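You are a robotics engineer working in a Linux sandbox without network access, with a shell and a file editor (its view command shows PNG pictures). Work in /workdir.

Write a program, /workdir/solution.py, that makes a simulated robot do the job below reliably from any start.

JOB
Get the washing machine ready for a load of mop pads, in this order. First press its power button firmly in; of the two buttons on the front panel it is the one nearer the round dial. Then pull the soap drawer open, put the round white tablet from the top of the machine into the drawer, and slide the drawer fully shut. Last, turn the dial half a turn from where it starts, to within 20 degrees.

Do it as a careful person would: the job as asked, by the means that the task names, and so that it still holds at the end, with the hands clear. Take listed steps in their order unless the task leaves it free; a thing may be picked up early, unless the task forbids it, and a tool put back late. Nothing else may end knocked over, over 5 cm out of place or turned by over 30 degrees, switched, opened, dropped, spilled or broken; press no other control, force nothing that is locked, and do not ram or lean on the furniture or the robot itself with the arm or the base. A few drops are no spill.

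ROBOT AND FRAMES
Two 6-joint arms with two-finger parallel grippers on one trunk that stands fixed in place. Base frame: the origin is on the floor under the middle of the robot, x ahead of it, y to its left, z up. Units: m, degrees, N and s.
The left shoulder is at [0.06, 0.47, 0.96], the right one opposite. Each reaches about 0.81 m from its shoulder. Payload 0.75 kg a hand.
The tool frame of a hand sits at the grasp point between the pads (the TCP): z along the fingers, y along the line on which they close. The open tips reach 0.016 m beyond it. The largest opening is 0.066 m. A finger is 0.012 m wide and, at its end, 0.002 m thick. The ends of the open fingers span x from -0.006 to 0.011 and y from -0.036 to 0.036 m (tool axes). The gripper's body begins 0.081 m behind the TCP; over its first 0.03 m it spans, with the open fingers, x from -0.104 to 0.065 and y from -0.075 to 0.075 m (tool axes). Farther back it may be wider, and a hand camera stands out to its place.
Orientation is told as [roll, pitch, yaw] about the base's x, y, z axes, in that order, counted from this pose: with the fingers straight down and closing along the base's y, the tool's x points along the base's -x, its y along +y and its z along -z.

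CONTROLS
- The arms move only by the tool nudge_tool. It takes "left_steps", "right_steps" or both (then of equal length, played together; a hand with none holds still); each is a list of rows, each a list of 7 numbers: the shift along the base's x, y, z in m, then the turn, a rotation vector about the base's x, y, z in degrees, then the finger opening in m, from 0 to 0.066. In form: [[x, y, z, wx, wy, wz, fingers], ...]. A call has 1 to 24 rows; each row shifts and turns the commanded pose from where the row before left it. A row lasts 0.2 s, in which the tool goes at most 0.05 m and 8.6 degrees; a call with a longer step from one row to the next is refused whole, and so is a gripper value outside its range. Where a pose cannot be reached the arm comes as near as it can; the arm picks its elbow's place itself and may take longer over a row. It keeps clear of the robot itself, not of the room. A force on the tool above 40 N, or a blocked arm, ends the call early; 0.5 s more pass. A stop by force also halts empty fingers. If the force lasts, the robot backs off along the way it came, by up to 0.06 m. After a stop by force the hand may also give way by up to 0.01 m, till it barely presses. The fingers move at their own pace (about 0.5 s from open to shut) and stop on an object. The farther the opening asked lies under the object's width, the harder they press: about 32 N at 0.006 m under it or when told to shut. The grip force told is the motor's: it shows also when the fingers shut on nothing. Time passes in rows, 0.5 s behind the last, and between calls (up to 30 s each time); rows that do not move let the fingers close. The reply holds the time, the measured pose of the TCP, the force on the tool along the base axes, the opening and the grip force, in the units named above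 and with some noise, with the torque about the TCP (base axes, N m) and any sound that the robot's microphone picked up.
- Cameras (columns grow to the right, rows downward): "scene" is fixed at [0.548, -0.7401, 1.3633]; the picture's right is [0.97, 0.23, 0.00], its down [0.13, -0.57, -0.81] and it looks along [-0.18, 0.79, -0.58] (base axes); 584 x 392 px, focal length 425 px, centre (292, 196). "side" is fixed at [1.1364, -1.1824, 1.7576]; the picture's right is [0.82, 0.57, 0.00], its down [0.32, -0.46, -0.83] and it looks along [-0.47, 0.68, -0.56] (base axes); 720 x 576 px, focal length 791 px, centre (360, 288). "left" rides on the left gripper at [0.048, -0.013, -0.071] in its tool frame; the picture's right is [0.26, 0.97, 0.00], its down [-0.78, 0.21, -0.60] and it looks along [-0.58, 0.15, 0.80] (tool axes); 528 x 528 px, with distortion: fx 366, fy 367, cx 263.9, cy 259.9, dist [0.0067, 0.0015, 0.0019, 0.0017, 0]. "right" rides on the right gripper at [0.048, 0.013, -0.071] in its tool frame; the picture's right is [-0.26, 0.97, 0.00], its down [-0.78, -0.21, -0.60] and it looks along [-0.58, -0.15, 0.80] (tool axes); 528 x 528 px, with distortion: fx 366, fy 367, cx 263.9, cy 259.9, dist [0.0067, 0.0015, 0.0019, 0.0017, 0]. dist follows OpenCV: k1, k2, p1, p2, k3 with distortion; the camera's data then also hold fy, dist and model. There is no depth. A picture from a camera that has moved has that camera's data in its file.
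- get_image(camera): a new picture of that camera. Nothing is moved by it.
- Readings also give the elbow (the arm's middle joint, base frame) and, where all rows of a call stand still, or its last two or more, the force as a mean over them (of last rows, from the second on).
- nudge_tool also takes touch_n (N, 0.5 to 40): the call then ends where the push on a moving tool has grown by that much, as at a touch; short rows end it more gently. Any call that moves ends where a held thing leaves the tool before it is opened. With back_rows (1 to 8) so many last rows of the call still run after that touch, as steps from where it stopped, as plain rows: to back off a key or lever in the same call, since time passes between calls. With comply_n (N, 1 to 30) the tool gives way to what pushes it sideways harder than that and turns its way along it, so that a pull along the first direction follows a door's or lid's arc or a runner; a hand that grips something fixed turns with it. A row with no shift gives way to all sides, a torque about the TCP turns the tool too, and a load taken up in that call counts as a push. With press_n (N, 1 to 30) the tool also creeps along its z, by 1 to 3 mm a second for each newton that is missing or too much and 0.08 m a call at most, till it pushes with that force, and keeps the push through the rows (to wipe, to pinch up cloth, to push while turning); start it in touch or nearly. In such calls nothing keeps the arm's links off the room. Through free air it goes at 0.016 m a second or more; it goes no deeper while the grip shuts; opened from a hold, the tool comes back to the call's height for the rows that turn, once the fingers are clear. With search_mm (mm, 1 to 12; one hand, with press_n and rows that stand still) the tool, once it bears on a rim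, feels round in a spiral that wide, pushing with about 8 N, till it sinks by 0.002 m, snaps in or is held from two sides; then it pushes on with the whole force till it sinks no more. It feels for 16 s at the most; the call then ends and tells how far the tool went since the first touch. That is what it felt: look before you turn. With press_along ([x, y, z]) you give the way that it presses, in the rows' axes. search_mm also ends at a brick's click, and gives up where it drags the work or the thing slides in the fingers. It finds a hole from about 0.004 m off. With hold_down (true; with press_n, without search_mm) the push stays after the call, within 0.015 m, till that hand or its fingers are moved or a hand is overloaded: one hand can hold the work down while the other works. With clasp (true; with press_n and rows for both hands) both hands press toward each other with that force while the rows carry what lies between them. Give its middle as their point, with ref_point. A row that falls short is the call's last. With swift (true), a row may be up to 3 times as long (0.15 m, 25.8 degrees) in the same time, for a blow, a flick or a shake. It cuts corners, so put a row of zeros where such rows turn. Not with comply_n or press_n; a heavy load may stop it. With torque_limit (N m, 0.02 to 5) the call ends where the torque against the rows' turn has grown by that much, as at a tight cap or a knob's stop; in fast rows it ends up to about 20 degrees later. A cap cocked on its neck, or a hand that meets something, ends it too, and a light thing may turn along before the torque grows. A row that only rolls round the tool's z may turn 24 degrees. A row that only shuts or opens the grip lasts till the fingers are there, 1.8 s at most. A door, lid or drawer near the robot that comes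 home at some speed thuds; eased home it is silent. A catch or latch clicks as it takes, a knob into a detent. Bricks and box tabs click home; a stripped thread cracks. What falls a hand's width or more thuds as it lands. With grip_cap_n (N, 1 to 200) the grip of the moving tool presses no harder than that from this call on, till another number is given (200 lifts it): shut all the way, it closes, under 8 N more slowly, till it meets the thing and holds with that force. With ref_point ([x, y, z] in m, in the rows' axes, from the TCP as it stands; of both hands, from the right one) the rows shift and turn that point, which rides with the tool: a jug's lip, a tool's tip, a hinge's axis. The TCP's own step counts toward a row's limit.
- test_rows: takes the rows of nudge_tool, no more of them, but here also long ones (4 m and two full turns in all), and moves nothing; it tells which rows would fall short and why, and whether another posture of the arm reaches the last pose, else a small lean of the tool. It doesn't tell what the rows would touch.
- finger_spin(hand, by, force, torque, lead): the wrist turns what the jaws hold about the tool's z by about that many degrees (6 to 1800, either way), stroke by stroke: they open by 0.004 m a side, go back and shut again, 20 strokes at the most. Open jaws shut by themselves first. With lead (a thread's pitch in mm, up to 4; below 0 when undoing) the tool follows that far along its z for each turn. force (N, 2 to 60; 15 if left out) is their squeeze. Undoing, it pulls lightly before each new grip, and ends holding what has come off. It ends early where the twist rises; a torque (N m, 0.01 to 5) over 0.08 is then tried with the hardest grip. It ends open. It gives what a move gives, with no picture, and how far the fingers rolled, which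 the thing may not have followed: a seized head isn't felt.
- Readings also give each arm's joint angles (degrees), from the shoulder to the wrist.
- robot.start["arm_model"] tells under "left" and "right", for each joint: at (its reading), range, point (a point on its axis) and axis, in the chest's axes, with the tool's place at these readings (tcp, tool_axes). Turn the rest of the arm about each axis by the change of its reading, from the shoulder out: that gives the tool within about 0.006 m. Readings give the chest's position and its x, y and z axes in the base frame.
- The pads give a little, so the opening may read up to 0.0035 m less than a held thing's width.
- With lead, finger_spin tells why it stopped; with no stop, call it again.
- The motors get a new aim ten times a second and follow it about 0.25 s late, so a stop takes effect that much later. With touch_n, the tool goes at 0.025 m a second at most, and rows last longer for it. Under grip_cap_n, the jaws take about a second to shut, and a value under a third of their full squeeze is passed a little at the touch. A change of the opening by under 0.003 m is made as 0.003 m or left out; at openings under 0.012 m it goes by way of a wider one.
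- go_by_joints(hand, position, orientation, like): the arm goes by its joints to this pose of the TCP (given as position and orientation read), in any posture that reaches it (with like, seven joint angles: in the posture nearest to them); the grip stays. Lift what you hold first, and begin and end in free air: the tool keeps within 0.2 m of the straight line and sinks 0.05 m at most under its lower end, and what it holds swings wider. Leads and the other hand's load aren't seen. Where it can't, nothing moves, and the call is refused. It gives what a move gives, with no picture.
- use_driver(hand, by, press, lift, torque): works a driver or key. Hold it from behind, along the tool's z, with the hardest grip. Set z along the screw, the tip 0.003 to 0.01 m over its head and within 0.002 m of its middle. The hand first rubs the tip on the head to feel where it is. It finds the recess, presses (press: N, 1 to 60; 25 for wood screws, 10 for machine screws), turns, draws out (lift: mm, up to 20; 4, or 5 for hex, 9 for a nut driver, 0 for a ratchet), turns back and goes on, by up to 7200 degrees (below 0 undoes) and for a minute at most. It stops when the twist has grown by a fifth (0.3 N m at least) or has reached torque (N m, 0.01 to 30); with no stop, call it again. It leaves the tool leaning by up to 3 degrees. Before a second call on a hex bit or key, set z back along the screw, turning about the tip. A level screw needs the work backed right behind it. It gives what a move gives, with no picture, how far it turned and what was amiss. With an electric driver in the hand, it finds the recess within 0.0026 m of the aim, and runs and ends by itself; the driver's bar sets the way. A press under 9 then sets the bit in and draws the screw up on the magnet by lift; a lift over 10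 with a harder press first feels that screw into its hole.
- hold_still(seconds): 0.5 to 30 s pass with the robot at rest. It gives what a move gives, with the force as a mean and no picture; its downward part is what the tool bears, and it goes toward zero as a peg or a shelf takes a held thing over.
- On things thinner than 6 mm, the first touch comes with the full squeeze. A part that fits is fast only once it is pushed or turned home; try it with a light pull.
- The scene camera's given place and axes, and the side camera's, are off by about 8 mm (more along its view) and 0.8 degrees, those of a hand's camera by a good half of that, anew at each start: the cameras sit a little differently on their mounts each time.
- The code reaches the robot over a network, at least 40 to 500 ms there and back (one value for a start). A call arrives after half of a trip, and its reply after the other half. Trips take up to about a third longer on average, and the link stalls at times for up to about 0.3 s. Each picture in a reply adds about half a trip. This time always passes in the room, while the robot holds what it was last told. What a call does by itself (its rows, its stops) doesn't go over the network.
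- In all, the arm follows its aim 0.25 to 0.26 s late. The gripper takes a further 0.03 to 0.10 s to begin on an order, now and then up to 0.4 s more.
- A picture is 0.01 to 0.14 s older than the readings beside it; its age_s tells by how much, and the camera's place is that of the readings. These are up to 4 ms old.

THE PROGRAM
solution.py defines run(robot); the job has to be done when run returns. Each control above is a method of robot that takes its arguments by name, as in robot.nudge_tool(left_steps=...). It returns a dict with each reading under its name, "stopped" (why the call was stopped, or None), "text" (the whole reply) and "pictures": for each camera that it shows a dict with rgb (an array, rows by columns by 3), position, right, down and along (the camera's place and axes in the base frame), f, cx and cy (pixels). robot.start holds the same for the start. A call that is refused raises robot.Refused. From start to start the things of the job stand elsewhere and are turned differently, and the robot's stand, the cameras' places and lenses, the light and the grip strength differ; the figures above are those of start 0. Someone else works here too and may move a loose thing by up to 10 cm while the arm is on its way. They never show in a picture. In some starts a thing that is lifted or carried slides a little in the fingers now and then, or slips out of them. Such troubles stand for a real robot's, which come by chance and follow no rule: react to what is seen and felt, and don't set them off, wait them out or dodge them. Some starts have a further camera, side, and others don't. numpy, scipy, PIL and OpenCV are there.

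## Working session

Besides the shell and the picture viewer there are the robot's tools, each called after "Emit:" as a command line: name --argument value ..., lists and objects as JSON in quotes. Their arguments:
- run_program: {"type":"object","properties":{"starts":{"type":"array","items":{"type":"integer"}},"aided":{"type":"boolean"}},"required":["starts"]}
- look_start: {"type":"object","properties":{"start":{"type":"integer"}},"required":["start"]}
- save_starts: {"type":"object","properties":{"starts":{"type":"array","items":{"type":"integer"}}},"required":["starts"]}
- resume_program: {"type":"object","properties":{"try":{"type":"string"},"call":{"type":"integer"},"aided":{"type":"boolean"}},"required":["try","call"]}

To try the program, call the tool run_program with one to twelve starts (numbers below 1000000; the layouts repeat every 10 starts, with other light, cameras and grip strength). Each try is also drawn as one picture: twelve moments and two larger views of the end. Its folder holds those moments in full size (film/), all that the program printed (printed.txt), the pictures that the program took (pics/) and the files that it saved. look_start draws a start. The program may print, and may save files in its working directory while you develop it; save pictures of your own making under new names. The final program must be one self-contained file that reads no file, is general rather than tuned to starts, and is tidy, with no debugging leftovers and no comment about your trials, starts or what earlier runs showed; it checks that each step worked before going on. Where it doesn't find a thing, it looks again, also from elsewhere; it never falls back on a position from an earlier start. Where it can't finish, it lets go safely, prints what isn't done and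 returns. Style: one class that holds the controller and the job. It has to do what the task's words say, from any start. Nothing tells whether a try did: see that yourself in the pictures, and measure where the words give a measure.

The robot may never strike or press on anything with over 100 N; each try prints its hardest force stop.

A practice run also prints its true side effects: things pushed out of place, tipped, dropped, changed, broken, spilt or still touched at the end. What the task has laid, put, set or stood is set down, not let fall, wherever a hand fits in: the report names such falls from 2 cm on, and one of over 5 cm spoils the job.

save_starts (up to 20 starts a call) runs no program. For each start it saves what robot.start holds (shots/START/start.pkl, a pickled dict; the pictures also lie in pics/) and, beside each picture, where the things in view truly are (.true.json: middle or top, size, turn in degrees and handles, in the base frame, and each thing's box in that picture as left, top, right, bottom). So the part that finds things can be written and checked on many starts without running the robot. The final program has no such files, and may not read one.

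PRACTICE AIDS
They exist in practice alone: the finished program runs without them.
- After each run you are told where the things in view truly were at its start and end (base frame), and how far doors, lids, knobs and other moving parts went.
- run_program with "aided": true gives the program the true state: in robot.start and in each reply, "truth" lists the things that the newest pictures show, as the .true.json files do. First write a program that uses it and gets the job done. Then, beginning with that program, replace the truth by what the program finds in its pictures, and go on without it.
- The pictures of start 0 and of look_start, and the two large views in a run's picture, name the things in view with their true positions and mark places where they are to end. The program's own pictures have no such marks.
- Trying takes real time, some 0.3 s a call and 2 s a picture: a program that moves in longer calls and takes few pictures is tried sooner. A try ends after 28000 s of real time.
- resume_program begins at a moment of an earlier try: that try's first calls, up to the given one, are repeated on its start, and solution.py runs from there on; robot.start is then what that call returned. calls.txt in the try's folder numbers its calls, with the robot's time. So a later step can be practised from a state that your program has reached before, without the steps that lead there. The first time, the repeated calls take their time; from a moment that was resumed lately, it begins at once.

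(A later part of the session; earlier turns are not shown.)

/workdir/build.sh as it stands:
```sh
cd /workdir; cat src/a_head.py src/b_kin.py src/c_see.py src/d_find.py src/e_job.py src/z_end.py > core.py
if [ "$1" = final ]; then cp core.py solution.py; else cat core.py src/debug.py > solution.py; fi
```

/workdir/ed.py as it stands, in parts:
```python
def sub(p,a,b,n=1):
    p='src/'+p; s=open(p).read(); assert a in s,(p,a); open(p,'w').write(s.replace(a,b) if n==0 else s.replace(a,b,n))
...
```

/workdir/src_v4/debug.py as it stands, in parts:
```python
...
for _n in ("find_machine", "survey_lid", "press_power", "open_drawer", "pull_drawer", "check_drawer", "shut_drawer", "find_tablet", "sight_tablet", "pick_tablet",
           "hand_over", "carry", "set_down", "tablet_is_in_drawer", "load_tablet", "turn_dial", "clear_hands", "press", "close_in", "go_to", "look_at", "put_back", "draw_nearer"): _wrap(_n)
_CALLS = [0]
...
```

```bash
cd /workdir && python - <<'EOF'
import re
for f in ('a_head','b_kin','c_see','d_find','e_job'):
    p=f'src/{f}.py'; s=open(p).read()
    s=re.sub(r'\n[ ]*\n[ ]*\n(    \S)',r'\n\n\1',s)
    if f!='e_job': s=s.rstrip('\n')+'\n\n'
    open(p,'w').write(s)
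from ed import *
sub('debug.py','"put_back", "draw_nearer")','"put_back", "draw_nearer", "make_stroke")')
EOF
sh build.sh; python - <<'EOF'
s=open('/workdir/core.py').read().split('\n')
print([i+1 for i in range(len(s)-1) if not s[i].strip() and not s[i+1].strip()], [i+1 for i,l in enumerate(s) if l!=l.rstrip() or len(l)>120])
EOF
diff -r src_v4 src | head -220
```

```text
[59, 64, 69, 75, 79, 84, 89, 94, 101, 105, 110] []
diff -r src_v4/a_head.py src/a_head.py
123a124
>         self.dial_goal = None     # clockwise from the top
127d127
< 
diff -r src_v4/c_see.py src/c_see.py
297d296
< 
diff -r src_v4/d_find.py src/d_find.py
172,173c172,185
<     def spot_tablet(self, views, floor, low, high):
<         """The middle of the tablet, lying on a floor between two corners; None if it is not seen."""
---
>     @staticmethod
>     def is_teal(rgb):
>         return rgb[..., 1:].min(-1) > 1.3 * rgb[..., 0] + 6
> 
>     def is_white(self, view, middle):
>         """Whether the inside of a seeming tablet is free of the tray's colour."""
>         inside = middle + np.array(list(product((-0.01, 0, 0.01), (-0.01, 0, 0.01), (-0.006, 0, 0.006))))
>         return self.is_teal(self.colours(view, inside)[1]).sum() < 3
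> 
>     def spot_tablet(self, views, floor, low, high, evidence=0.22):
>         """The middle of the tablet, lying on a floor between two corners; None if it is not seen.
> 
>         The views' scores have to lie above chance by the given evidence in all.
>         """
188c200
<         found = [one for one in found if one.score > 0.55]
---
>         found = [one for one in found if one.score > 0.55 and self.is_white(one.view, one.middle)]
191c203
<         if sum(one.score - 0.55 for one in group) < 0.22:
---
>         if sum(one.score - 0.55 for one in group) <= evidence:
201,203c213
<                 rgb = view.rgb.astype(float)
<                 tinted = (rgb[..., 1:].min(2) > 1.3 * rgb[..., 0] + 6).astype(np.uint8)
<                 tinted = cv2.morphologyEx(tinted, cv2.MORPH_OPEN, np.ones((5, 5)))
---
>                 tinted = cv2.morphologyEx(self.is_teal(view.rgb).astype(np.uint8), cv2.MORPH_OPEN, np.ones((5, 5)))
244d253
< 
diff -r src_v4/debug.py src/debug.py
128c128
<            "hand_over", "carry", "set_down", "tablet_is_in_drawer", "load_tablet", "turn_dial", "clear_hands", "press", "close_in", "go_to", "look_at", "put_back", "draw_nearer"): _wrap(_n)
---
>            "hand_over", "carry", "set_down", "tablet_is_in_drawer", "load_tablet", "turn_dial", "clear_hands", "press", "close_in", "go_to", "look_at", "put_back", "draw_nearer", "make_stroke"): _wrap(_n)
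diff -r src_v4/e_job.py src/e_job.py
205c205,206
<         before, self.tablet = self.tablet, self.spot_tablet([view], LID, *LID_CORNERS)
---
>         before = self.tablet
>         self.tablet = self.spot_tablet([view], LID, before[:2] - 0.02, before[:2] + 0.02, 0)
408,409c409,413
<     def read_dial(self, hand):
<         """The dial's angle, seen from where the hand is or else from farther back."""
---
>     def dial_to_go(self, hand):
>         """How far the dial has yet to turn, seen from where the hand is or else from farther back.
> 
>         The first reading sets the goal, half a turn away within the dial's range.
>         """
411,413c415,420
<             angle = self.pointer_angle(self.look(hand))
<             if angle is not None:
<                 return angle
---
>             mark = self.pointer_angle(self.look(hand))
>             if mark is not None:
>                 angle = (mark + 20) % 360 - 20
>                 if self.dial_goal is None:
>                     self.dial_goal = angle + (180 if angle + 180 < DIAL_RANGE + 10 else -180)
>                 return self.dial_goal - angle
416a424,434
>     def make_stroke(self, plan):
>         hand = plan.hand
>         self.settle(hand, backed(plan.path[2], 0.008))
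>         self.reach(hand, plan.path[2], 0.004)
>         if abs(self.grip(hand, 0) - DIAL_WIDTH) < 0.006:
>             hold = self.true_pose(hand)
>             angles = np.linspace(0, plan.stroke, int(abs(plan.stroke) / 5) + 2)[1:]
>             self.glide(hand, *(self.round_dial(hold, angle) for angle in angles), free=False)
>         self.let_go(hand, OPEN)
>         self.back_off(hand, backed(self.true_pose(hand), 0.04))
> 
418,419c436,437
<         """Turn the dial in as many strokes as it takes, reading its mark after each."""
<         start, turned, wanted = None, 0, 180
---
>         """Turn the dial in as many strokes as it takes, reading its mark before and after each."""
>         to_go = 180
421,422c439
<             plan = self.plan_stroke(wanted - turned)
<             hand = plan.hand
---
>             plan = self.plan_stroke(to_go)
424,439c441,444
<             if start is None:
<                 start = self.read_dial(hand)
<                 if (start + 20) % 360 - 20 + wanted > DIAL_RANGE + 10:
<                     wanted = -wanted
<                     continue
<             self.settle(hand, backed(plan.path[2], 0.008))
<             self.reach(hand, plan.path[2], 0.004)
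<             if abs(self.grip(hand, 0) - DIAL_WIDTH) < 0.006:
<                 hold = self.true_pose(hand)
<                 angles = np.linspace(0, plan.stroke, int(abs(plan.stroke) / 5) + 2)[1:]
<                 self.glide(hand, *(self.round_dial(hold, angle) for angle in angles), free=False)
<             self.let_go(hand, OPEN)
<             self.back_off(hand, backed(self.true_pose(hand), 0.04))
<             expected = turned + plan.stroke / 2
<             turned = expected + (self.read_dial(hand) - start - expected + 180) % 360 - 180
<             if abs(wanted - turned) < 9:
---
>             if abs(self.dial_to_go(plan.hand) - to_go) < 20:
>                 self.make_stroke(plan)
>             to_go = self.dial_to_go(plan.hand)
>             if abs(to_go) < 9:
441c446
<         raise RuntimeError(f"the dial has turned by {abs(turned):.0f} degrees")
---
>         raise RuntimeError(f"the dial is {abs(to_go):.0f} degrees off")
454a460,469
>     def carry_out(self, step):
>         """Do a step; if it goes wrong, clear the hands and begin it anew, twice at the most."""
>         for _ in range(2):
>             try:
>                 return step()
>             except (RuntimeError, self.robot.Refused) as trouble:
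>                 print(f"Trying again: {trouble}.")
>                 self.clear_hands()
>         return step()
> 
456,458c471,473
<         steps = [("find the machine", self.find_machine), ("press the power button", self.press_power),
<                  ("open the soap drawer", self.open_drawer), ("put the tablet into the drawer", self.load_tablet),
<                  ("shut the drawer", self.shut_drawer), ("turn the dial half a turn", self.turn_dial)]
---
>         steps = [("press the power button", self.press_power), ("open the soap drawer", self.open_drawer),
>                  ("put the tablet into the drawer", self.load_tablet), ("shut the drawer", self.shut_drawer),
>                  ("turn the dial half a turn", self.turn_dial)]
459a475
>             self.find_machine()
461c477
<                 steps[0][1]()
---
>                 self.carry_out(steps[0][1])
469d484
< 
```

Emit:
run_program --starts '[62,66,100,101,102,103,104,105,106,107,108,109]'

```text
start 62: the program ran to its end; ended at 214 s after 134 calls; force stops 0; side effects: none; picture: runs/026_start62/film.png
truly, at the start (base frame, m): washing machine power button middle [0.717, -0.202, 0.76], slid to -0.0 (shut 0.0, open 0.002); washing machine soap drawer middle [0.539, 0.094, 0.77], slid to 0.0 (shut 0.0, open 0.2); laundry tablet middle [0.668, -0.115, 0.86], turned 176.0 degrees; washing machine program dial middle [0.602, -0.098, 0.776], turned to -0.0 degrees (shut 0.0, open 315.0)
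truly, at the end (base frame, m): washing machine power button middle [0.717, -0.202, 0.76], slid to -0.0 (shut 0.0, open 0.002); washing machine soap drawer middle [0.539, 0.094, 0.77], slid to -0.0 (shut 0.0, open 0.2); laundry tablet middle [0.52, 0.133, 0.751], turned -71.0 degrees; washing machine program dial middle [0.602, -0.098, 0.776], turned to 180.3 degrees (shut 0.0, open 315.0)
truly, parts that move: washing machine power button slides from 0 (shut) to 2 (open) mm: -0 at the start, -0 to 2 on the way, -0 at the end; washing machine soap drawer slides from 0 (shut) to 200 (open) mm: 0 at the start, 0 to 188.9 on the way, -0 at the end; washing machine program dial turns from 0 (shut) to 315 (open) degrees: -0 at the start, -0 to 180.3 on the way, 180.3 at the end; washing machine start button slides from 0 (shut) to 2 (open) mm: -0 at the start, -0 to -0 on the way, -0 at the end; washing machine door turns from 0 (shut) to 130 (open) degrees: 0 at the start, 0 to 0 on the way, 0 at the end
Done: press the power button.
Done: open the soap drawer.
Done: put the tablet into the drawer.
Done: shut the drawer.
Done: turn the dial half a turn.
calls 134 views 25 clock 214 cpu 23

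start 66: the program ran to its end; ended at 216 s after 143 calls; force stops 0; side effects: none; picture: runs/026_start66/film.png
truly, at the start (base frame, m): washing machine power button middle [0.681, -0.238, 0.76], slid to -0.0 (shut 0.0, open 0.002); washing machine soap drawer middle [0.503, 0.058, 0.77], slid to 0.0 (shut 0.0, open 0.2); laundry tablet middle [0.719, 0.207, 0.86], turned -167.0 degrees; washing machine program dial middle [0.566, -0.134, 0.776], turned to -0.0 degrees (shut 0.0, open 315.0)
truly, at the end (base frame, m): washing machine soap drawer middle [0.503, 0.058, 0.77], slid to -0.0 (shut 0.0, open 0.2); laundry tablet middle [0.479, 0.095, 0.751], turned -172.0 degrees; washing machine program dial middle [0.566, -0.134, 0.776], turned to 180.1 degrees (shut 0.0, open 315.0)
truly, parts that move: washing machine power button slides from 0 (shut) to 2 (open) mm: -0 at the start, -0 to 2 on the way, -0 at the end; washing machine soap drawer slides from 0 (shut) to 200 (open) mm: 0 at the start, 0 to 186.2 on the way, -0 at the end; washing machine program dial turns from 0 (shut) to 315 (open) degrees: -0 at the start, -0 to 180.1 on the way, 180.1 at the end; washing machine start button slides from 0 (shut) to 2 (open) mm: -0 at the start, -0 to -0 on the way, -0 at the end; washing machine door turns from 0 (shut) to 130 (open) degrees: 0 at the start, 0 to 0 on the way, 0 at the end
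Done: press the power button.
Done: open the soap drawer.
Done: put the tablet into the drawer.
Done: shut the drawer.
Done: turn the dial half a turn.
calls 143 views 31 clock 216 cpu 29

start 100: the program ran to its end; ended at 202 s after 142 calls; force stops 0; side effects: none; picture: runs/026_start100/film.png
truly, at the start (base frame, m): washing machine power button middle [0.681, -0.238, 0.76], slid to -0.0 (shut 0.0, open 0.002); washing machine soap drawer middle [0.503, 0.058, 0.77], slid to 0.0 (shut 0.0, open 0.2); laundry tablet middle [0.506, 0.107, 0.86], turned 102.0 degrees; washing machine program dial middle [0.566, -0.134, 0.776], turned to -0.0 degrees (shut 0.0, open 315.0); tablet tray middle [0.668, 0.039, 0.862], turned -135.0 degrees
truly, at the end (base frame, m): washing machine power button middle [0.681, -0.238, 0.76], slid to -0.0 (shut 0.0, open 0.002); washing machine soap drawer middle [0.503, 0.058, 0.77], slid to -0.0 (shut 0.0, open 0.2); laundry tablet middle [0.487, 0.092, 0.751], turned -32.0 degrees; washing machine program dial middle [0.566, -0.134, 0.776], turned to 179.3 degrees (shut 0.0, open 315.0)
truly, parts that move: washing machine power button slides from 0 (shut) to 2 (open) mm: -0 at the start, -0 to 2 on the way, -0 at the end; washing machine soap drawer slides from 0 (shut) to 200 (open) mm: 0 at the start, 0 to 187.6 on the way, -0 at the end; washing machine program dial turns from 0 (shut) to 315 (open) degrees: -0 at the start, -0 to 179.3 on the way, 179.3 at the end; washing machine start button slides from 0 (shut) to 2 (open) mm: -0 at the start, -0 to -0 on the way, -0 at the end; washing machine door turns from 0 (shut) to 130 (open) degrees: 0 at the start, 0 to 0 on the way,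 0 at the end
Done: press the power button.
Done: open the soap drawer.
Done: put the tablet into the drawer.
Done: shut the drawer.
Done: turn the dial half a turn.
calls 142 views 25 clock 202 cpu 22

start 101: the program ran to its end; ended at 252 s after 139 calls; force stops 0; side effects: none; picture: runs/026_start101/film.png
truly, at the start (base frame, m): washing machine power button middle [0.681, -0.238, 0.76], slid to -0.0 (shut 0.0, open 0.002); washing machine soap drawer middle [0.503, 0.058, 0.77], slid to 0.0 (shut 0.0, open 0.2); laundry tablet middle [0.707, -0.187, 0.86], turned 64.0 degrees; washing machine program dial middle [0.566, -0.134, 0.776], turned to -0.0 degrees (shut 0.0, open 315.0)
truly, at the end (base frame, m): washing machine power button middle [0.681, -0.238, 0.76], slid to -0.0 (shut 0.0, open 0.002); washing machine soap drawer middle [0.503, 0.058, 0.77], slid to -0.0 (shut 0.0, open 0.2); laundry tablet middle [0.486, 0.1, 0.751], turned 3.0 degrees; washing machine program dial middle [0.566, -0.134, 0.776], turned to 179.4 degrees (shut 0.0, open 315.0)
truly, parts that move: washing machine power button slides from 0 (shut) to 2 (open) mm: -0 at the start, -0 to 2 on the way, -0 at the end; washing machine soap drawer slides from 0 (shut) to 200 (open) mm: 0 at the start, 0 to 187.7 on the way, -0 at the end; washing machine program dial turns from 0 (shut) to 315 (open) degrees: -0 at the start, -0 to 179.5 on the way, 179.4 at the end; washing machine start button slides from 0 (shut) to 2 (open) mm: -0 at the start, -0 to -0 on the way, -0 at the end; washing machine door turns from 0 (shut) to 130 (open) degrees: 0 at the start, 0 to 0 on the way, 0 at the end
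Done: press the power button.
Done: open the soap drawer.
Done: put the tablet into the drawer.
Done: shut the drawer.
Done: turn the dial half a turn.
calls 139 views 25 clock 252 cpu 25

start 102: the program ran to its end; ended at 230 s after 135 calls; force stops 0; side effects: none; picture: runs/026_start102/film.png
truly, at the start (base frame, m): washing machine power button middle [0.717, -0.202, 0.76], slid to -0.0 (shut 0.0, open 0.002); washing machine soap drawer middle [0.539, 0.094, 0.77], slid to 0.0 (shut 0.0, open 0.2); laundry tablet middle [0.668, -0.115, 0.86], turned 176.0 degrees; washing machine program dial middle [0.602, -0.098, 0.776], turned to -0.0 degrees (shut 0.0, open 315.0)
truly, at the end (base frame, m): washing machine power button middle [0.717, -0.202, 0.76], slid to -0.0 (shut 0.0, open 0.002); washing machine soap drawer middle [0.539, 0.094, 0.77], slid to -0.0 (shut 0.0, open 0.2); laundry tablet middle [0.519, 0.133, 0.751], turned -80.0 degrees; washing machine program dial middle [0.602, -0.098, 0.776], turned to 180.3 degrees (shut 0.0, open 315.0)
truly, parts that move: washing machine power button slides from 0 (shut) to 2 (open) mm: -0 at the start, -0 to 2 on the way, -0 at the end; washing machine soap drawer slides from 0 (shut) to 200 (open) mm: 0 at the start, 0 to 188.9 on the way, -0 at the end; washing machine program dial turns from 0 (shut) to 315 (open) degrees: -0 at the start, -0 to 180.3 on the way, 180.3 at the end; washing machine start button slides from 0 (shut) to 2 (open) mm: -0 at the start, -0 to -0 on the way, -0 at the end; washing machine door turns from 0 (shut) to 130 (open) degrees: 0 at the start, 0 to 0 on the way, 0 at the end
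Done: press the power button.
Done: open the soap drawer.
Done: put the tablet into the drawer.
Done: shut the drawer.
Done: turn the dial half a turn.
calls 135 views 25 clock 230 cpu 23

start 103: the program ran to its end; ended at 186 s after 133 calls; force stops 0; side effects: none; picture: runs/026_start103/film.png
truly, at the start (base frame, m): washing machine power button middle [0.681, -0.238, 0.76], slid to -0.0 (shut 0.0, open 0.002); washing machine soap drawer middle [0.503, 0.058, 0.77], slid to 0.0 (shut 0.0, open 0.2); laundry tablet middle [0.655, -0.152, 0.86], turned -57.0 degrees; washing machine program dial middle [0.566, -0.134, 0.776], turned to -0.0 degrees (shut 0.0, open 315.0)
truly, at the end (base frame, m): washing machine power button middle [0.681, -0.238, 0.76], slid to -0.0 (shut 0.0, open 0.002); washing machine soap drawer middle [0.503, 0.058, 0.77], slid to -0.0 (shut 0.0, open 0.2); laundry tablet middle [0.485, 0.096, 0.751], turned -106.0 degrees; washing machine program dial middle [0.566, -0.134, 0.776], turned to 179.3 degrees (shut 0.0, open 315.0)
truly, parts that move: washing machine power button slides from 0 (shut) to 2 (open) mm: -0 at the start, -0 to 2 on the way, -0 at the end; washing machine soap drawer slides from 0 (shut) to 200 (open) mm: 0 at the start, 0 to 187.7 on the way, -0 at the end; washing machine program dial turns from 0 (shut) to 315 (open) degrees: -0 at the start, -0 to 179.3 on the way, 179.3 at the end; washing machine start button slides from 0 (shut) to 2 (open) mm: -0 at the start, -0 to -0 on the way, -0 at the end; washing machine door turns from 0 (shut) to 130 (open) degrees: 0 at the start, 0 to 0 on the way, 0 at the end
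Done: press the power button.
Done: open the soap drawer.
Done: put the tablet into the drawer.
Done: shut the drawer.
Done: turn the dial half a turn.
calls 133 views 25 clock 186 cpu 23

start 104: the program ran to its end; ended at 190 s after 134 calls; force stops 0; side effects: none; picture: runs/026_start104/film.png
truly, at the start (base frame, m): washing machine power button middle [0.681, -0.238, 0.76], slid to -0.0 (shut 0.0, open 0.002); washing machine soap drawer middle [0.503, 0.058, 0.77], slid to 0.0 (shut 0.0, open 0.2); laundry tablet middle [0.603, -0.124, 0.86], turned 54.0 degrees; washing machine program dial middle [0.566, -0.134, 0.776], turned to -0.0 degrees (shut 0.0, open 315.0)
truly, at the end (base frame, m): washing machine power button middle [0.681, -0.238, 0.76], slid to -0.0 (shut 0.0, open 0.002); washing machine soap drawer middle [0.503, 0.058, 0.77], slid to -0.0 (shut 0.0, open 0.2); laundry tablet middle [0.487, 0.097, 0.751], turned 4.0 degrees; washing machine program dial middle [0.566, -0.134, 0.776], turned to 179.6 degrees (shut 0.0, open 315.0)
truly, parts that move: washing machine power button slides from 0 (shut) to 2 (open) mm: -0 at the start, -0 to 2 on the way, -0 at the end; washing machine soap drawer slides from 0 (shut) to 200 (open) mm: 0 at the start, 0 to 186.6 on the way, -0 at the end; washing machine program dial turns from 0 (shut) to 315 (open) degrees: -0 at the start, -0 to 179.6 on the way, 179.6 at the end; washing machine start button slides from 0 (shut) to 2 (open) mm: -0 at the start, -0 to -0 on the way, -0 at the end; washing machine door turns from 0 (shut) to 130 (open) degrees: 0 at the start, 0 to 0 on the way, 0 at the end
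Done: press the power button.
Done: open the soap drawer.
Done: put the tablet into the drawer.
Done: shut the drawer.
Done: turn the dial half a turn.
calls 134 views 25 clock 190 cpu 23

start 105: the program ran to its end; ended at 227 s after 138 calls; force stops 0; side effects: none; picture: runs/026_start105/film.png
truly, at the start (base frame, m): washing machine power button middle [0.717, -0.202, 0.76], slid to -0.0 (shut 0.0, open 0.002); washing machine soap drawer middle [0.539, 0.094, 0.77], slid to 0.0 (shut 0.0, open 0.2); laundry tablet middle [0.612, 0.115, 0.86], turned 121.0 degrees; washing machine program dial middle [0.602, -0.098, 0.776], turned to -0.0 degrees (shut 0.0, open 315.0)
truly, at the end (base frame, m): washing machine power button middle [0.717, -0.202, 0.76], slid to -0.0 (shut 0.0, open 0.002); washing machine soap drawer middle [0.539, 0.094, 0.77], slid to -0.0 (shut 0.0, open 0.2); laundry tablet middle [0.522, 0.134, 0.751], turned 136.0 degrees; washing machine soap drawer inside top [0.524, 0.141, 0.741], turned -45.0 degrees; washing machine program dial middle [0.602, -0.098, 0.776], turned to 180.0 degrees (shut 0.0, open 315.0)
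truly, parts that move: washing machine power button slides from 0 (shut) to 2 (open) mm: -0 at the start, -0 to 2 on the way, -0 at the end; washing machine soap drawer slides from 0 (shut) to 200 (open) mm: 0 at the start, 0 to 187.2 on the way, -0 at the end; washing machine program dial turns from 0 (shut) to 315 (open) degrees: -0 at the start, -0 to 180 on the way, 180 at the end; washing machine start button slides from 0 (shut) to 2 (open) mm: -0 at the start, -0 to -0 on the way, -0 at the end; washing machine door turns from 0 (shut) to 130 (open) degrees: 0 at the start, 0 to 0 on the way, 0 at the end
Done: press the power button.
Done: open the soap drawer.
Done: put the tablet into the drawer.
Done: shut the drawer.
Done: turn the dial half a turn.
calls 138 views 25 clock 227 cpu 24

start 106: the program ran to its end; ended at 288 s after 235 calls; force stops 0; side effects: none; picture: runs/026_start106/film.png
truly, at the start (base frame, m): washing machine power button middle [0.681, -0.238, 0.76], slid to -0.0 (shut 0.0, open 0.002); washing machine soap drawer middle [0.503, 0.058, 0.77], slid to 0.0 (shut 0.0, open 0.2); laundry tablet middle [0.719, 0.207, 0.86], turned -167.0 degrees; washing machine program dial middle [0.566, -0.134, 0.776], turned to -0.0 degrees (shut 0.0, open 315.0)
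truly, at the end (base frame, m): washing machine soap drawer middle [0.503, 0.058, 0.77], slid to -0.0 (shut 0.0, open 0.2); laundry tablet middle [0.481, 0.092, 0.751], turned -171.0 degrees; washing machine soap drawer inside top [0.488, 0.106, 0.741], turned -45.0 degrees; washing machine program dial middle [0.566, -0.134, 0.776], turned to 180.4 degrees (shut 0.0, open 315.0)
truly, parts that move: washing machine power button slides from 0 (shut) to 2 (open) mm: -0 at the start, -0 to 2 on the way, -0 at the end; washing machine soap drawer slides from 0 (shut) to 200 (open) mm: 0 at the start, 0 to 187.1 on the way, -0 at the end; washing machine program dial turns from 0 (shut) to 315 (open) degrees: -0 at the start, -0 to 181.1 on the way, 180.4 at the end; washing machine start button slides from 0 (shut) to 2 (open) mm: -0 at the start, -0 to -0 on the way, -0 at the end; washing machine door turns from 0 (shut) to 130 (open) degrees: 0 at the start, 0 to 0 on the way, 0 at the end
Done: press the power button.
Done: open the soap drawer.
Trying again: the tablet does not get into the drawer.
Done: put the tablet into the drawer.
Done: shut the drawer.
Done: turn the dial half a turn.
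calls 235 views 91 clock 288 cpu 58

start 107: the program ran to its end; ended at 208 s after 141 calls; force stops 0; side effects: none; picture: runs/026_start107/film.png
truly, at the start (base frame, m): washing machine power button middle [0.681, -0.238, 0.76], slid to -0.0 (shut 0.0, open 0.002); washing machine soap drawer middle [0.503, 0.059, 0.77], slid to 0.0 (shut 0.0, open 0.2); laundry tablet middle [0.441, 0.105, 0.86], turned 170.0 degrees; washing machine program dial middle [0.566, -0.134, 0.776], turned to -0.0 degrees (shut 0.0, open 315.0); tablet tray middle [0.681, 0.026, 0.862], turned -135.0 degrees
truly, at the end (base frame, m): washing machine power button middle [0.681, -0.238, 0.76], slid to -0.0 (shut 0.0, open 0.002); washing machine soap drawer middle [0.503, 0.059, 0.77], slid to -0.0 (shut 0.0, open 0.2); laundry tablet middle [0.482, 0.094, 0.751], turned -37.0 degrees; washing machine program dial middle [0.566, -0.134, 0.776], turned to 179.3 degrees (shut 0.0, open 315.0)
truly, parts that move: washing machine power button slides from 0 (shut) to 2 (open) mm: -0 at the start, -0 to 2 on the way, -0 at the end; washing machine soap drawer slides from 0 (shut) to 200 (open) mm: 0 at the start, 0 to 189 on the way, -0 at the end; washing machine program dial turns from 0 (shut) to 315 (open) degrees: -0 at the start, -0 to 179.3 on the way, 179.3 at the end; washing machine start button slides from 0 (shut) to 2 (open) mm: -0 at the start, -0 to -0 on the way, -0 at the end; washing machine door turns from 0 (shut) to 130 (open) degrees: 0 at the start, 0 to 0 on the way, 0 at the end
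Done: press the power button.
Done: open the soap drawer.
Done: put the tablet into the drawer.
Done: shut the drawer.
Done: turn the dial half a turn.
calls 141 views 25 clock 208 cpu 23

start 108: the program ran to its end; ended at 419 s after 274 calls; force stops 1, the hardest at 40 N; side effects: none; picture: runs/026_start108/film.png
truly, at the start (base frame, m): washing machine soap drawer middle [0.747, 0.135, 0.77], slid to 0.0 (shut 0.0, open 0.2); laundry tablet middle [0.692, -0.215, 0.86], turned -149.0 degrees; washing machine program dial middle [0.656, -0.045, 0.776], turned to -0.0 degrees (shut 0.0, open 315.0)
truly, at the end (base frame, m): washing machine soap drawer middle [0.747, 0.135, 0.77], slid to -0.0 (shut 0.0, open 0.2); laundry tablet middle [0.761, 0.171, 0.751], turned -27.0 degrees; washing machine program dial middle [0.656, -0.045, 0.776], turned to 179.7 degrees (shut 0.0, open 315.0)
truly, parts that move: washing machine soap drawer slides from 0 (shut) to 200 (open) mm: 0 at the start, 0 to 187.9 on the way, -0 at the end; washing machine program dial turns from 0 (shut) to 315 (open) degrees: -0 at the start, -0 to 182.2 on the way, 179.7 at the end; washing machine door turns from 0 (shut) to 130 (open) degrees: 0 at the start, 0 to 0 on the way, 0 at the end; washing machine power button slides from 0 (shut) to 2 (open) mm: -0 at the start, -0 to 2 on the way, -0 at the end; washing machine start button slides from 0 (shut) to 2 (open) mm: -0 at the start, -0 to -0 on the way, -0 at the end
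Done: press the power button.
Done: open the soap drawer.
Done: put the tablet into the drawer.
Done: shut the drawer.
stopped stopped in row 1 (right hand): the force on the tool passed its limit at 40 N (the readings are from #238
Done: turn the dial half a turn.
calls 274 views 55 clock 419 cpu 49

start 109: the program ran to its end; ended at 211 s after 139 calls; force stops 0; side effects: none; picture: runs/026_start109/film.png
truly, at the start (base frame, m): washing machine power button middle [0.681, -0.238, 0.76], slid to -0.0 (shut 0.0, open 0.002); washing machine soap drawer middle [0.503, 0.058, 0.77], slid to 0.0 (shut 0.0, open 0.2); laundry tablet middle [0.563, 0.13, 0.86], turned -155.0 degrees; washing machine program dial middle [0.566, -0.134, 0.776], turned to -0.0 degrees (shut 0.0, open 315.0)
truly, at the end (base frame, m): washing machine power button middle [0.681, -0.238, 0.76], slid to -0.0 (shut 0.0, open 0.002); washing machine soap drawer middle [0.503, 0.058, 0.77], slid to -0.0 (shut 0.0, open 0.2); laundry tablet middle [0.485, 0.094, 0.751], turned -112.0 degrees; washing machine program dial middle [0.566, -0.134, 0.776], turned to 179.5 degrees (shut 0.0, open 315.0)
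truly, parts that move: washing machine power button slides from 0 (shut) to 2 (open) mm: -0 at the start, -0 to 2 on the way, -0 at the end; washing machine soap drawer slides from 0 (shut) to 200 (open) mm: 0 at the start, 0 to 186.2 on the way, -0 at the end; washing machine program dial turns from 0 (shut) to 315 (open) degrees: -0 at the start, -0 to 179.5 on the way, 179.5 at the end; washing machine start button slides from 0 (shut) to 2 (open) mm: -0 at the start, -0 to -0 on the way, -0 at the end; washing machine door turns from 0 (shut) to 130 (open) degrees: 0 at the start, 0 to 0 on the way, 0 at the end
Done: press the power button.
Done: open the soap drawer.
Done: put the tablet into the drawer.
Done: shut the drawer.
Done: turn the dial half a turn.
calls 139 views 25 clock 211 cpu 24
```

```bash
cd /workdir && grep -n "spot_tablet\|plan_tablet\|sight_tablet\|find_tablet\|pick_tablet\|Trace\|Error" runs/026_start106/log.txt | cut -c1-260 | head -70
```

```text
12:    spot_tablet((view0,view1,view2,view3), 0.8500, (-0.3000,0), (0.3000,0.5520)) -> [-0.136  0.36   0.861] side 1.24 [-138.5  338.5  859.3]; left 1.21 [-136.4  359.5  860.9]; scene 1.2 [-138.7  336.9  860.7]; left 0.52 [-285.7   39.6  860. ];
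80:  pick_tablet() t=83
81:    find_tablet() t=83
87:        spot_tablet((view10,view11,view12,view13), 0.8500, (-0.3000,0), (0.3000,0.5520)) -> [-0.138  0.336  0.86 ] side 1.22 [-137.8  338.   859.3]; scene 1.18 [-137.8  336.   861.1]; right 0.81 [-138.3  336.3  860.2]; right 0.53 [-128.5  415.3  861. ];
88:    plan_tablet() -> plan(left b1 ease1.00 worth0.59 [[-143.7  335.8  871. ] y-85 p49 r0] q[ 18.  57.  46.  26.  41. -32.]) 
92:    sight_tablet(left) t=92
94:      spot_tablet((view14), 0) -> None 
97:  pick_tablet() t=94
98:    find_tablet() t=94
104:        spot_tablet((view15,view16,view17,view18), 0.8500, (-0.3000,0), (0.3000,0.5520)) -> [-0.138  0.336  0.86 ] side 1.16 [-137.2  338.3  859.1]; scene 1.14 [-137.8  336.1  860.5]; left 1.0 [-134.5  370.5  865. ]; left 0.6 [160.6 378.3 860.2];
105:    plan_tablet() -> plan(left b1 ease1.00 worth0.59 [[-143.2  335.6  871.3] y-85 p49 r0] q[ 18.  57.  45.  26.  41. -32.]) 
108:    sight_tablet(left) t=98
110:      spot_tablet((view19), 0) -> None 
113:  pick_tablet() t=100
114:    find_tablet() t=100
120:        spot_tablet((view20,view21,view22,view23), 0.8500, (-0.3000,0), (0.3000,0.5520)) -> [-0.138  0.336  0.861] scene 1.16 [-137.8  335.9  860.9]; side 1.16 [-137.1  338.2  859.2]; left 1.03 [-134.3  370.9  864.5]; left 0.62 [162.8 381.5 859.8];
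121:    plan_tablet() -> plan(left b1 ease1.00 worth0.59 [[-143.2  335.4  871.8] y-85 p49 r0] q[ 18.  57.  45.  26.  41. -32.]) 
124:    sight_tablet(left) t=104
126:      spot_tablet((view24), 0) -> None 
129:  pick_tablet() t=105
130:    find_tablet() t=105
136:        spot_tablet((view25,view26,view27,view28), 0.8500, (-0.3000,0), (0.3000,0.5520)) -> [-0.138  0.336  0.861] scene 1.16 [-137.7  335.9  860.8]; side 1.16 [-137.3  338.3  858.9]; left 1.04 [-134.9  370.5  864.9]; left 0.59 [157.3 382.8 860.9];
137:    plan_tablet() -> plan(left b1 ease1.00 worth0.59 [[-143.1  335.5  871.6] y-85 p49 r0] q[ 18.  57.  45.  26.  41. -32.]) 
140:    sight_tablet(left) t=109
142:      spot_tablet((view29), 0) -> None 
145:  pick_tablet() t=111
146:    find_tablet() t=111
152:        spot_tablet((view30,view31,view32,view33), 0.8500, (-0.3000,0), (0.3000,0.5520)) -> [-0.138  0.336  0.861] side 1.16 [-136.9  338.2  859.3]; scene 1.15 [-137.5  336.   860.8]; left 0.93 [-131.6  370.9  862.7]; left 0.6 [162.7 375.2 860.1];
153:    plan_tablet() -> plan(left b1 ease1.00 worth0.59 [[-142.8  334.7  871.7] y-76 p49 r-0] q[ 20.  55.  49.  17.  37. -16.]) 
156:    sight_tablet(left) t=115
158:      spot_tablet((view34), 0) -> None 
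161:  pick_tablet() t=117
162:    find_tablet() t=117
168:        spot_tablet((view35,view36,view37,view38), 0.8500, (-0.3000,0), (0.3000,0.5520)) -> [-0.138  0.336  0.861] scene 1.19 [-137.6  335.9  860.8]; side 1.16 [-137.2  338.2  859.2]; left 1.05 [-135.4  373.   863.3]; left 0.62 [144.4 374.9 860.5];
169:    plan_tablet() -> plan(left b1 ease1.00 worth0.59 [[-142.9  334.6  871.6] y-76 p49 r0] q[ 20.  55.  49.  17.  37. -16.]) 
172:    sight_tablet(left) t=120
174:      spot_tablet((view39), 0) -> None 
177:  pick_tablet() t=122
178:    find_tablet() t=122
184:        spot_tablet((view40,view41,view42,view43), 0.8500, (-0.3000,0), (0.3000,0.5520)) -> [-0.138  0.336  0.861] side 1.16 [-137.2  338.3  858.9]; scene 1.15 [-137.6  335.9  860.7]; left 1.09 [-136.7  372.9  864.4]; left 0.61 [148.5 366.5 859.8];
185:    plan_tablet() -> plan(left b1 ease1.00 worth0.59 [[-142.9  334.7  871.5] y-76 p49 r0] q[ 20.  55.  49.  17.  37. -16.]) 
188:    sight_tablet(left) t=126
190:      spot_tablet((view44), 0) -> None 
193:  pick_tablet() t=128
194:    find_tablet() t=128
200:        spot_tablet((view45,view46,view47,view48), 0.8500, (-0.3000,0), (0.3000,0.5520)) -> [-0.138  0.336  0.861] left 1.32 [-150.5  365.4  858. ]; side 1.17 [-137.2  338.2  859.2]; scene 1.16 [-138.   336.2  860.6]; left 0.89 [185.4 396.5 860.4];
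201:    plan_tablet() -> plan(left b1 ease1.00 worth0.59 [[-143.2  334.9  871.4] y-76 p49 r0] q[ 20.  54.  49.  16.  36. -17.]) 
204:    sight_tablet(left) t=132
206:      spot_tablet((view49), 0) -> None 
209:  pick_tablet() t=133
210:    find_tablet() t=133
216:        spot_tablet((view50,view51,view52,view53), 0.8500, (-0.3000,0), (0.3000,0.5520)) -> [-0.138  0.336  0.86 ] left 1.37 [-152.7  366.7  857.1]; side 1.18 [-137.2  338.2  859. ]; scene 1.16 [-137.9  336.   860.5]; left 0.83 [191.8 405.8 859.2];
217:    plan_tablet() -> plan(left b1 ease1.00 worth0.59 [[-143.2  334.8  871.3] y-76 p49 r0] q[ 21.  54.  48.  16.  37. -17.]) 
220:    sight_tablet(left) t=137
222:      spot_tablet((view54), 0) -> None 
225:  pick_tablet() t=138
226:    find_tablet() t=138
232:        spot_tablet((view55,view56,view57,view58), 0.8500, (-0.3000,0), (0.3000,0.5520)) -> [-0.138  0.336  0.861] left 1.33 [-152.9  366.7  856.9]; side 1.19 [-137.3  338.2  859. ]; scene 1.16 [-137.8  336.1  860.5]; left 0.83 [188.8 402.9 860.3];
233:    plan_tablet() -> plan(left b1 ease1.00 worth0.59 [[-143.1  334.8  871.4] y-76 p49 r0] q[ 21.  55.  47.  16.  37. -17.]) 
236:    sight_tablet(left) t=142
238:      spot_tablet((view59), 0) -> None 
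241:  Traceback (most recent call last):
246:    raise RuntimeError("the tablet does not get into the drawer")
247:RuntimeError: the tablet does not get into the drawer
252:  pick_tablet() t=147
253:    find_tablet() t=147
259:        spot_tablet((view60,view61,view62,view63), 0.8500, (-0.3000,0), (0.3000,0.5520)) -> [-0.138  0.336  0.861] side 1.22 [-137.4  338.   859.4]; scene 1.18 [-138.1  335.8  861.1]; side 0.5 [290.9  12.  860.6]; scene 0.49 [281.5  14.5 860.1];
260:    plan_tablet() -> plan(left b1 ease1.00 worth0.59 [[-143.4  334.5  871.9] y-76 p49 r0] q[ 21.  54.  48.  16.  38. -17.]) 
263:    sight_tablet(left) t=153
265:      spot_tablet((view64), 0) -> None 
```

```bash
cd /workdir && grep -n -B14 -A8 "STOPPED" runs/026_start108/log.txt | cut -c1-240; grep -n "spot_tablet\|plan_tablet" runs/026_start66/log.txt | cut -c1-260
```

```text
298-    go_to(plan(right b-1 ease0.85 worth0.08 [[  4.  -19.9 781.5] y22 p27 r41] q[ 41.  66.  57.  77. -18. -26.])) t=351
299-      glide(right, [[ 23.8 -64.4 790.8] y28 p20 r59], [[ 23.8 -76.4 790.8] y28 p20 r59]) -> True at [[ 25.5 -76.5 789. ] y28 p21 r58] F[-10.2  13.7 -12.5] w0.0660   #228
300-      go_by_joints(right, [ 43.907  47.465  86.644  53.904 -25.783   0.651]) -> True at [[ 33.4 -94.8 820.3] y22 p27 r41] F[-10.8  10.5 -12.2] w0.0660   #229 dq[-0.   0.1 -0.  -0.2  0.1  0.2]
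301-    register(view43) -> True share 0.98 len 2874 ch [-0.2  0.1  0.1] [-0.2  0.   1. ] err [ 0.3 -0.2  0.2  0.3  0.9  0. ] [ -1. -10.   3.]
302-    glide(right, [[ 17.1 -53.  799.6] y22 p27 r41]) -> True at [[ 17.8 -53.4 799.2] y22 p27 r41] F[  9.1 -13.6   8.1] w0.0660   #231
303-    register(view44) -> True share 0.98 len 2592 ch [ 0.  -0.1 -0. ] [ 0.2 -0.7 -0.9] err [ 0.3 -0.1  0.2  0.2  0.7  0.1] [ -1. -10.   3.]
304-  = view44 
305-  register(view45) -> True share 0.97 len 2587 ch [ 0. -0. -0.] [-0.  -0.  -0.1] err [ 0.3 -0.   0.2  0.2  0.7  0.1] [ -1. -10.   3.]
306-  pointer_angle(view45) -> 134 
307-  make_stroke(plan(right b-1 ease0.85 worth0.08 [[  4.  -19.9 781.5] y22 p27 r41] q[ 41.  66.  57.  77. -18. -26.])) t=359
308-    glide(right, [[  6.6 -26.5 785.1] y22 p27 r41]) -> True at [[  7.2 -27.3 784.5] y22 p27 r41] F[  8.5 -14.2   9.3] w0.0660   #234
309-    glide(right, [[  4.  -19.9 781.5] y22 p27 r41]) -> True at [[  3.5 -19.3 782.1] y22 p27 r41] F[  9.5 -14.2   9.9] w0.0660   #235
310-    grip(right, 0) -> 0.0503 at [[  3.1 -19.1 782.2] y22 p27 r41] F[ 3.5 -7.4  7.2] w0.0503   #236
311-    glide(right, [[  4.6 -19.1 781.2] y28 p20 r56]) -> True at [[  3.6 -18.7 779.9] y27 p21 r57] F[ 11.8 -22.7  15.7] w0.0504   #237
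312:    STOPPED stopped in row 1 (right hand): the force on the tool passed its limit at 40 N (the readings are from after the stop); the commanded pose is now the measured one
313-    grip(right, 0.0660) -> 0.0660 at [[  3.3 -18.7 780. ] y27 p21 r57] F[ 0.4 -2.4  0.4] w0.0660   #239
314-    glide(right, [[ 20.3 -52.1 794.1] y27 p21 r57]) -> True at [[ 22.  -54.5 786.5] y27 p21 r56] F[-12.5  15.7 -11.8] w0.0660   #240
315-  register(view46) -> True share 0.96 len 2457 ch [0.2 0.  0. ] [ 0.   0.1 -0.4] err [0.4 0.  0.2 0.2 0.5 0.1] [ -1. -10.   3.]
316-  pointer_angle(view46) -> 151 
317-  plan_stroke(29) -> plan(right b-1 ease0.84 worth0.14 [[  4.  -19.9 781.5] y22 p27 r41] q[ 41.  66.  57.  77. -18. -26.]) 
318-  close_in(plan(right b-1 ease0.84 worth0.14 [[  4.  -19.9 781.5] y22 p27 r41] q[ 41.  66.  57.  77. -18. -26.])) t=372
319-    go_to(plan(right b-1 ease0.84 worth0.14 [[  4.  -19.9 781.5] y22 p27 r41] q[ 41.  66.  57.  77. -18. -26.])) t=372
320-      glide(right, [[ 22.  -66.3 786.5] y27 p21 r56], [[ 22.  -78.3 786.5] y27 p21 r56]) -> True at [[ 22.7 -77.7 782.7] y26 p21 r56] F[-10.4  13.7 -13.7] w0.0660   #242
12:    spot_tablet((view0,view1,view2,view3), 0.8500, (-0.3000,0), (0.3000,0.5520)) -> [-0.137  0.355  0.861] side 1.23 [-137.9  338.9  859.3]; scene 1.17 [-137.   339.3  859.8]; left 1.17 [-136.6  355.4  860.8]; scene 0.51 [196.7 303.4 860.1];
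88:        spot_tablet((view10,view11,view12,view13), 0.8500, (-0.3000,0), (0.3000,0.5520)) -> [-0.139  0.333  0.861] side 1.22 [-138.   338.1  859.4]; scene 1.16 [-137.1  338.7  859.6]; right 0.77 [-138.7  333.3  860.5]; right 0.52 [-131.   415.9  860.8];
89:    plan_tablet() -> plan(left b1 ease1.00 worth0.59 [[-144.1  332.8  871.4] y-85 p49 r0] q[ 18.  56.  47.  27.  41. -33.]) 
95:      spot_tablet((view14), 0) -> None 
105:        spot_tablet((view15,view16,view17,view18), 0.8500, (-0.3000,0), (0.3000,0.5520)) -> [-0.137  0.339  0.859] side 1.18 [-137.7  338.   859.5]; left 1.17 [-137.2  365.8  865.3]; scene 1.09 [-136.8  339.1  859.3]; left 0.56 [146.7 371.2 859.9];
106:    plan_tablet() -> plan(left b1 ease1.00 worth0.59 [[-142.1  337.8  870.1] y-76 p49 r0] q[ 20.  55.  49.  17.  37. -17.]) 
111:      spot_tablet((view19), 0) -> [-0.148  0.363  0.857] left 1.29 [-148.1  362.5  857.4];
115:    plan_tablet() -> plan(left b1 ease1.00 worth0.59 [[-153.5  361.8  868.2] y-83 p49 r0] q[ 16.  56.  45.  27.  41. -33.]) 
120:      spot_tablet((view20), 0) -> [-0.149  0.361  0.856] left 1.31 [-148.7  361.   855.8];
126:      spot_tablet((view21), 0) -> [-0.148  0.362  0.856] left 1.21 [-147.7  362.   855.9];
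152:    spot_tablet((view24), 0.7410, [-0.262 -0.156], [-0.192 -0.016]) -> [-0.229 -0.098  0.752] left 1.37 [-229.   -98.5  752.3]; left 0.56 [-256.3 -142.3  751.3]; left 0.37 [-256.1  -67.6  751.3]; left 0.34 [-213.4 -138.3  750.2];
```

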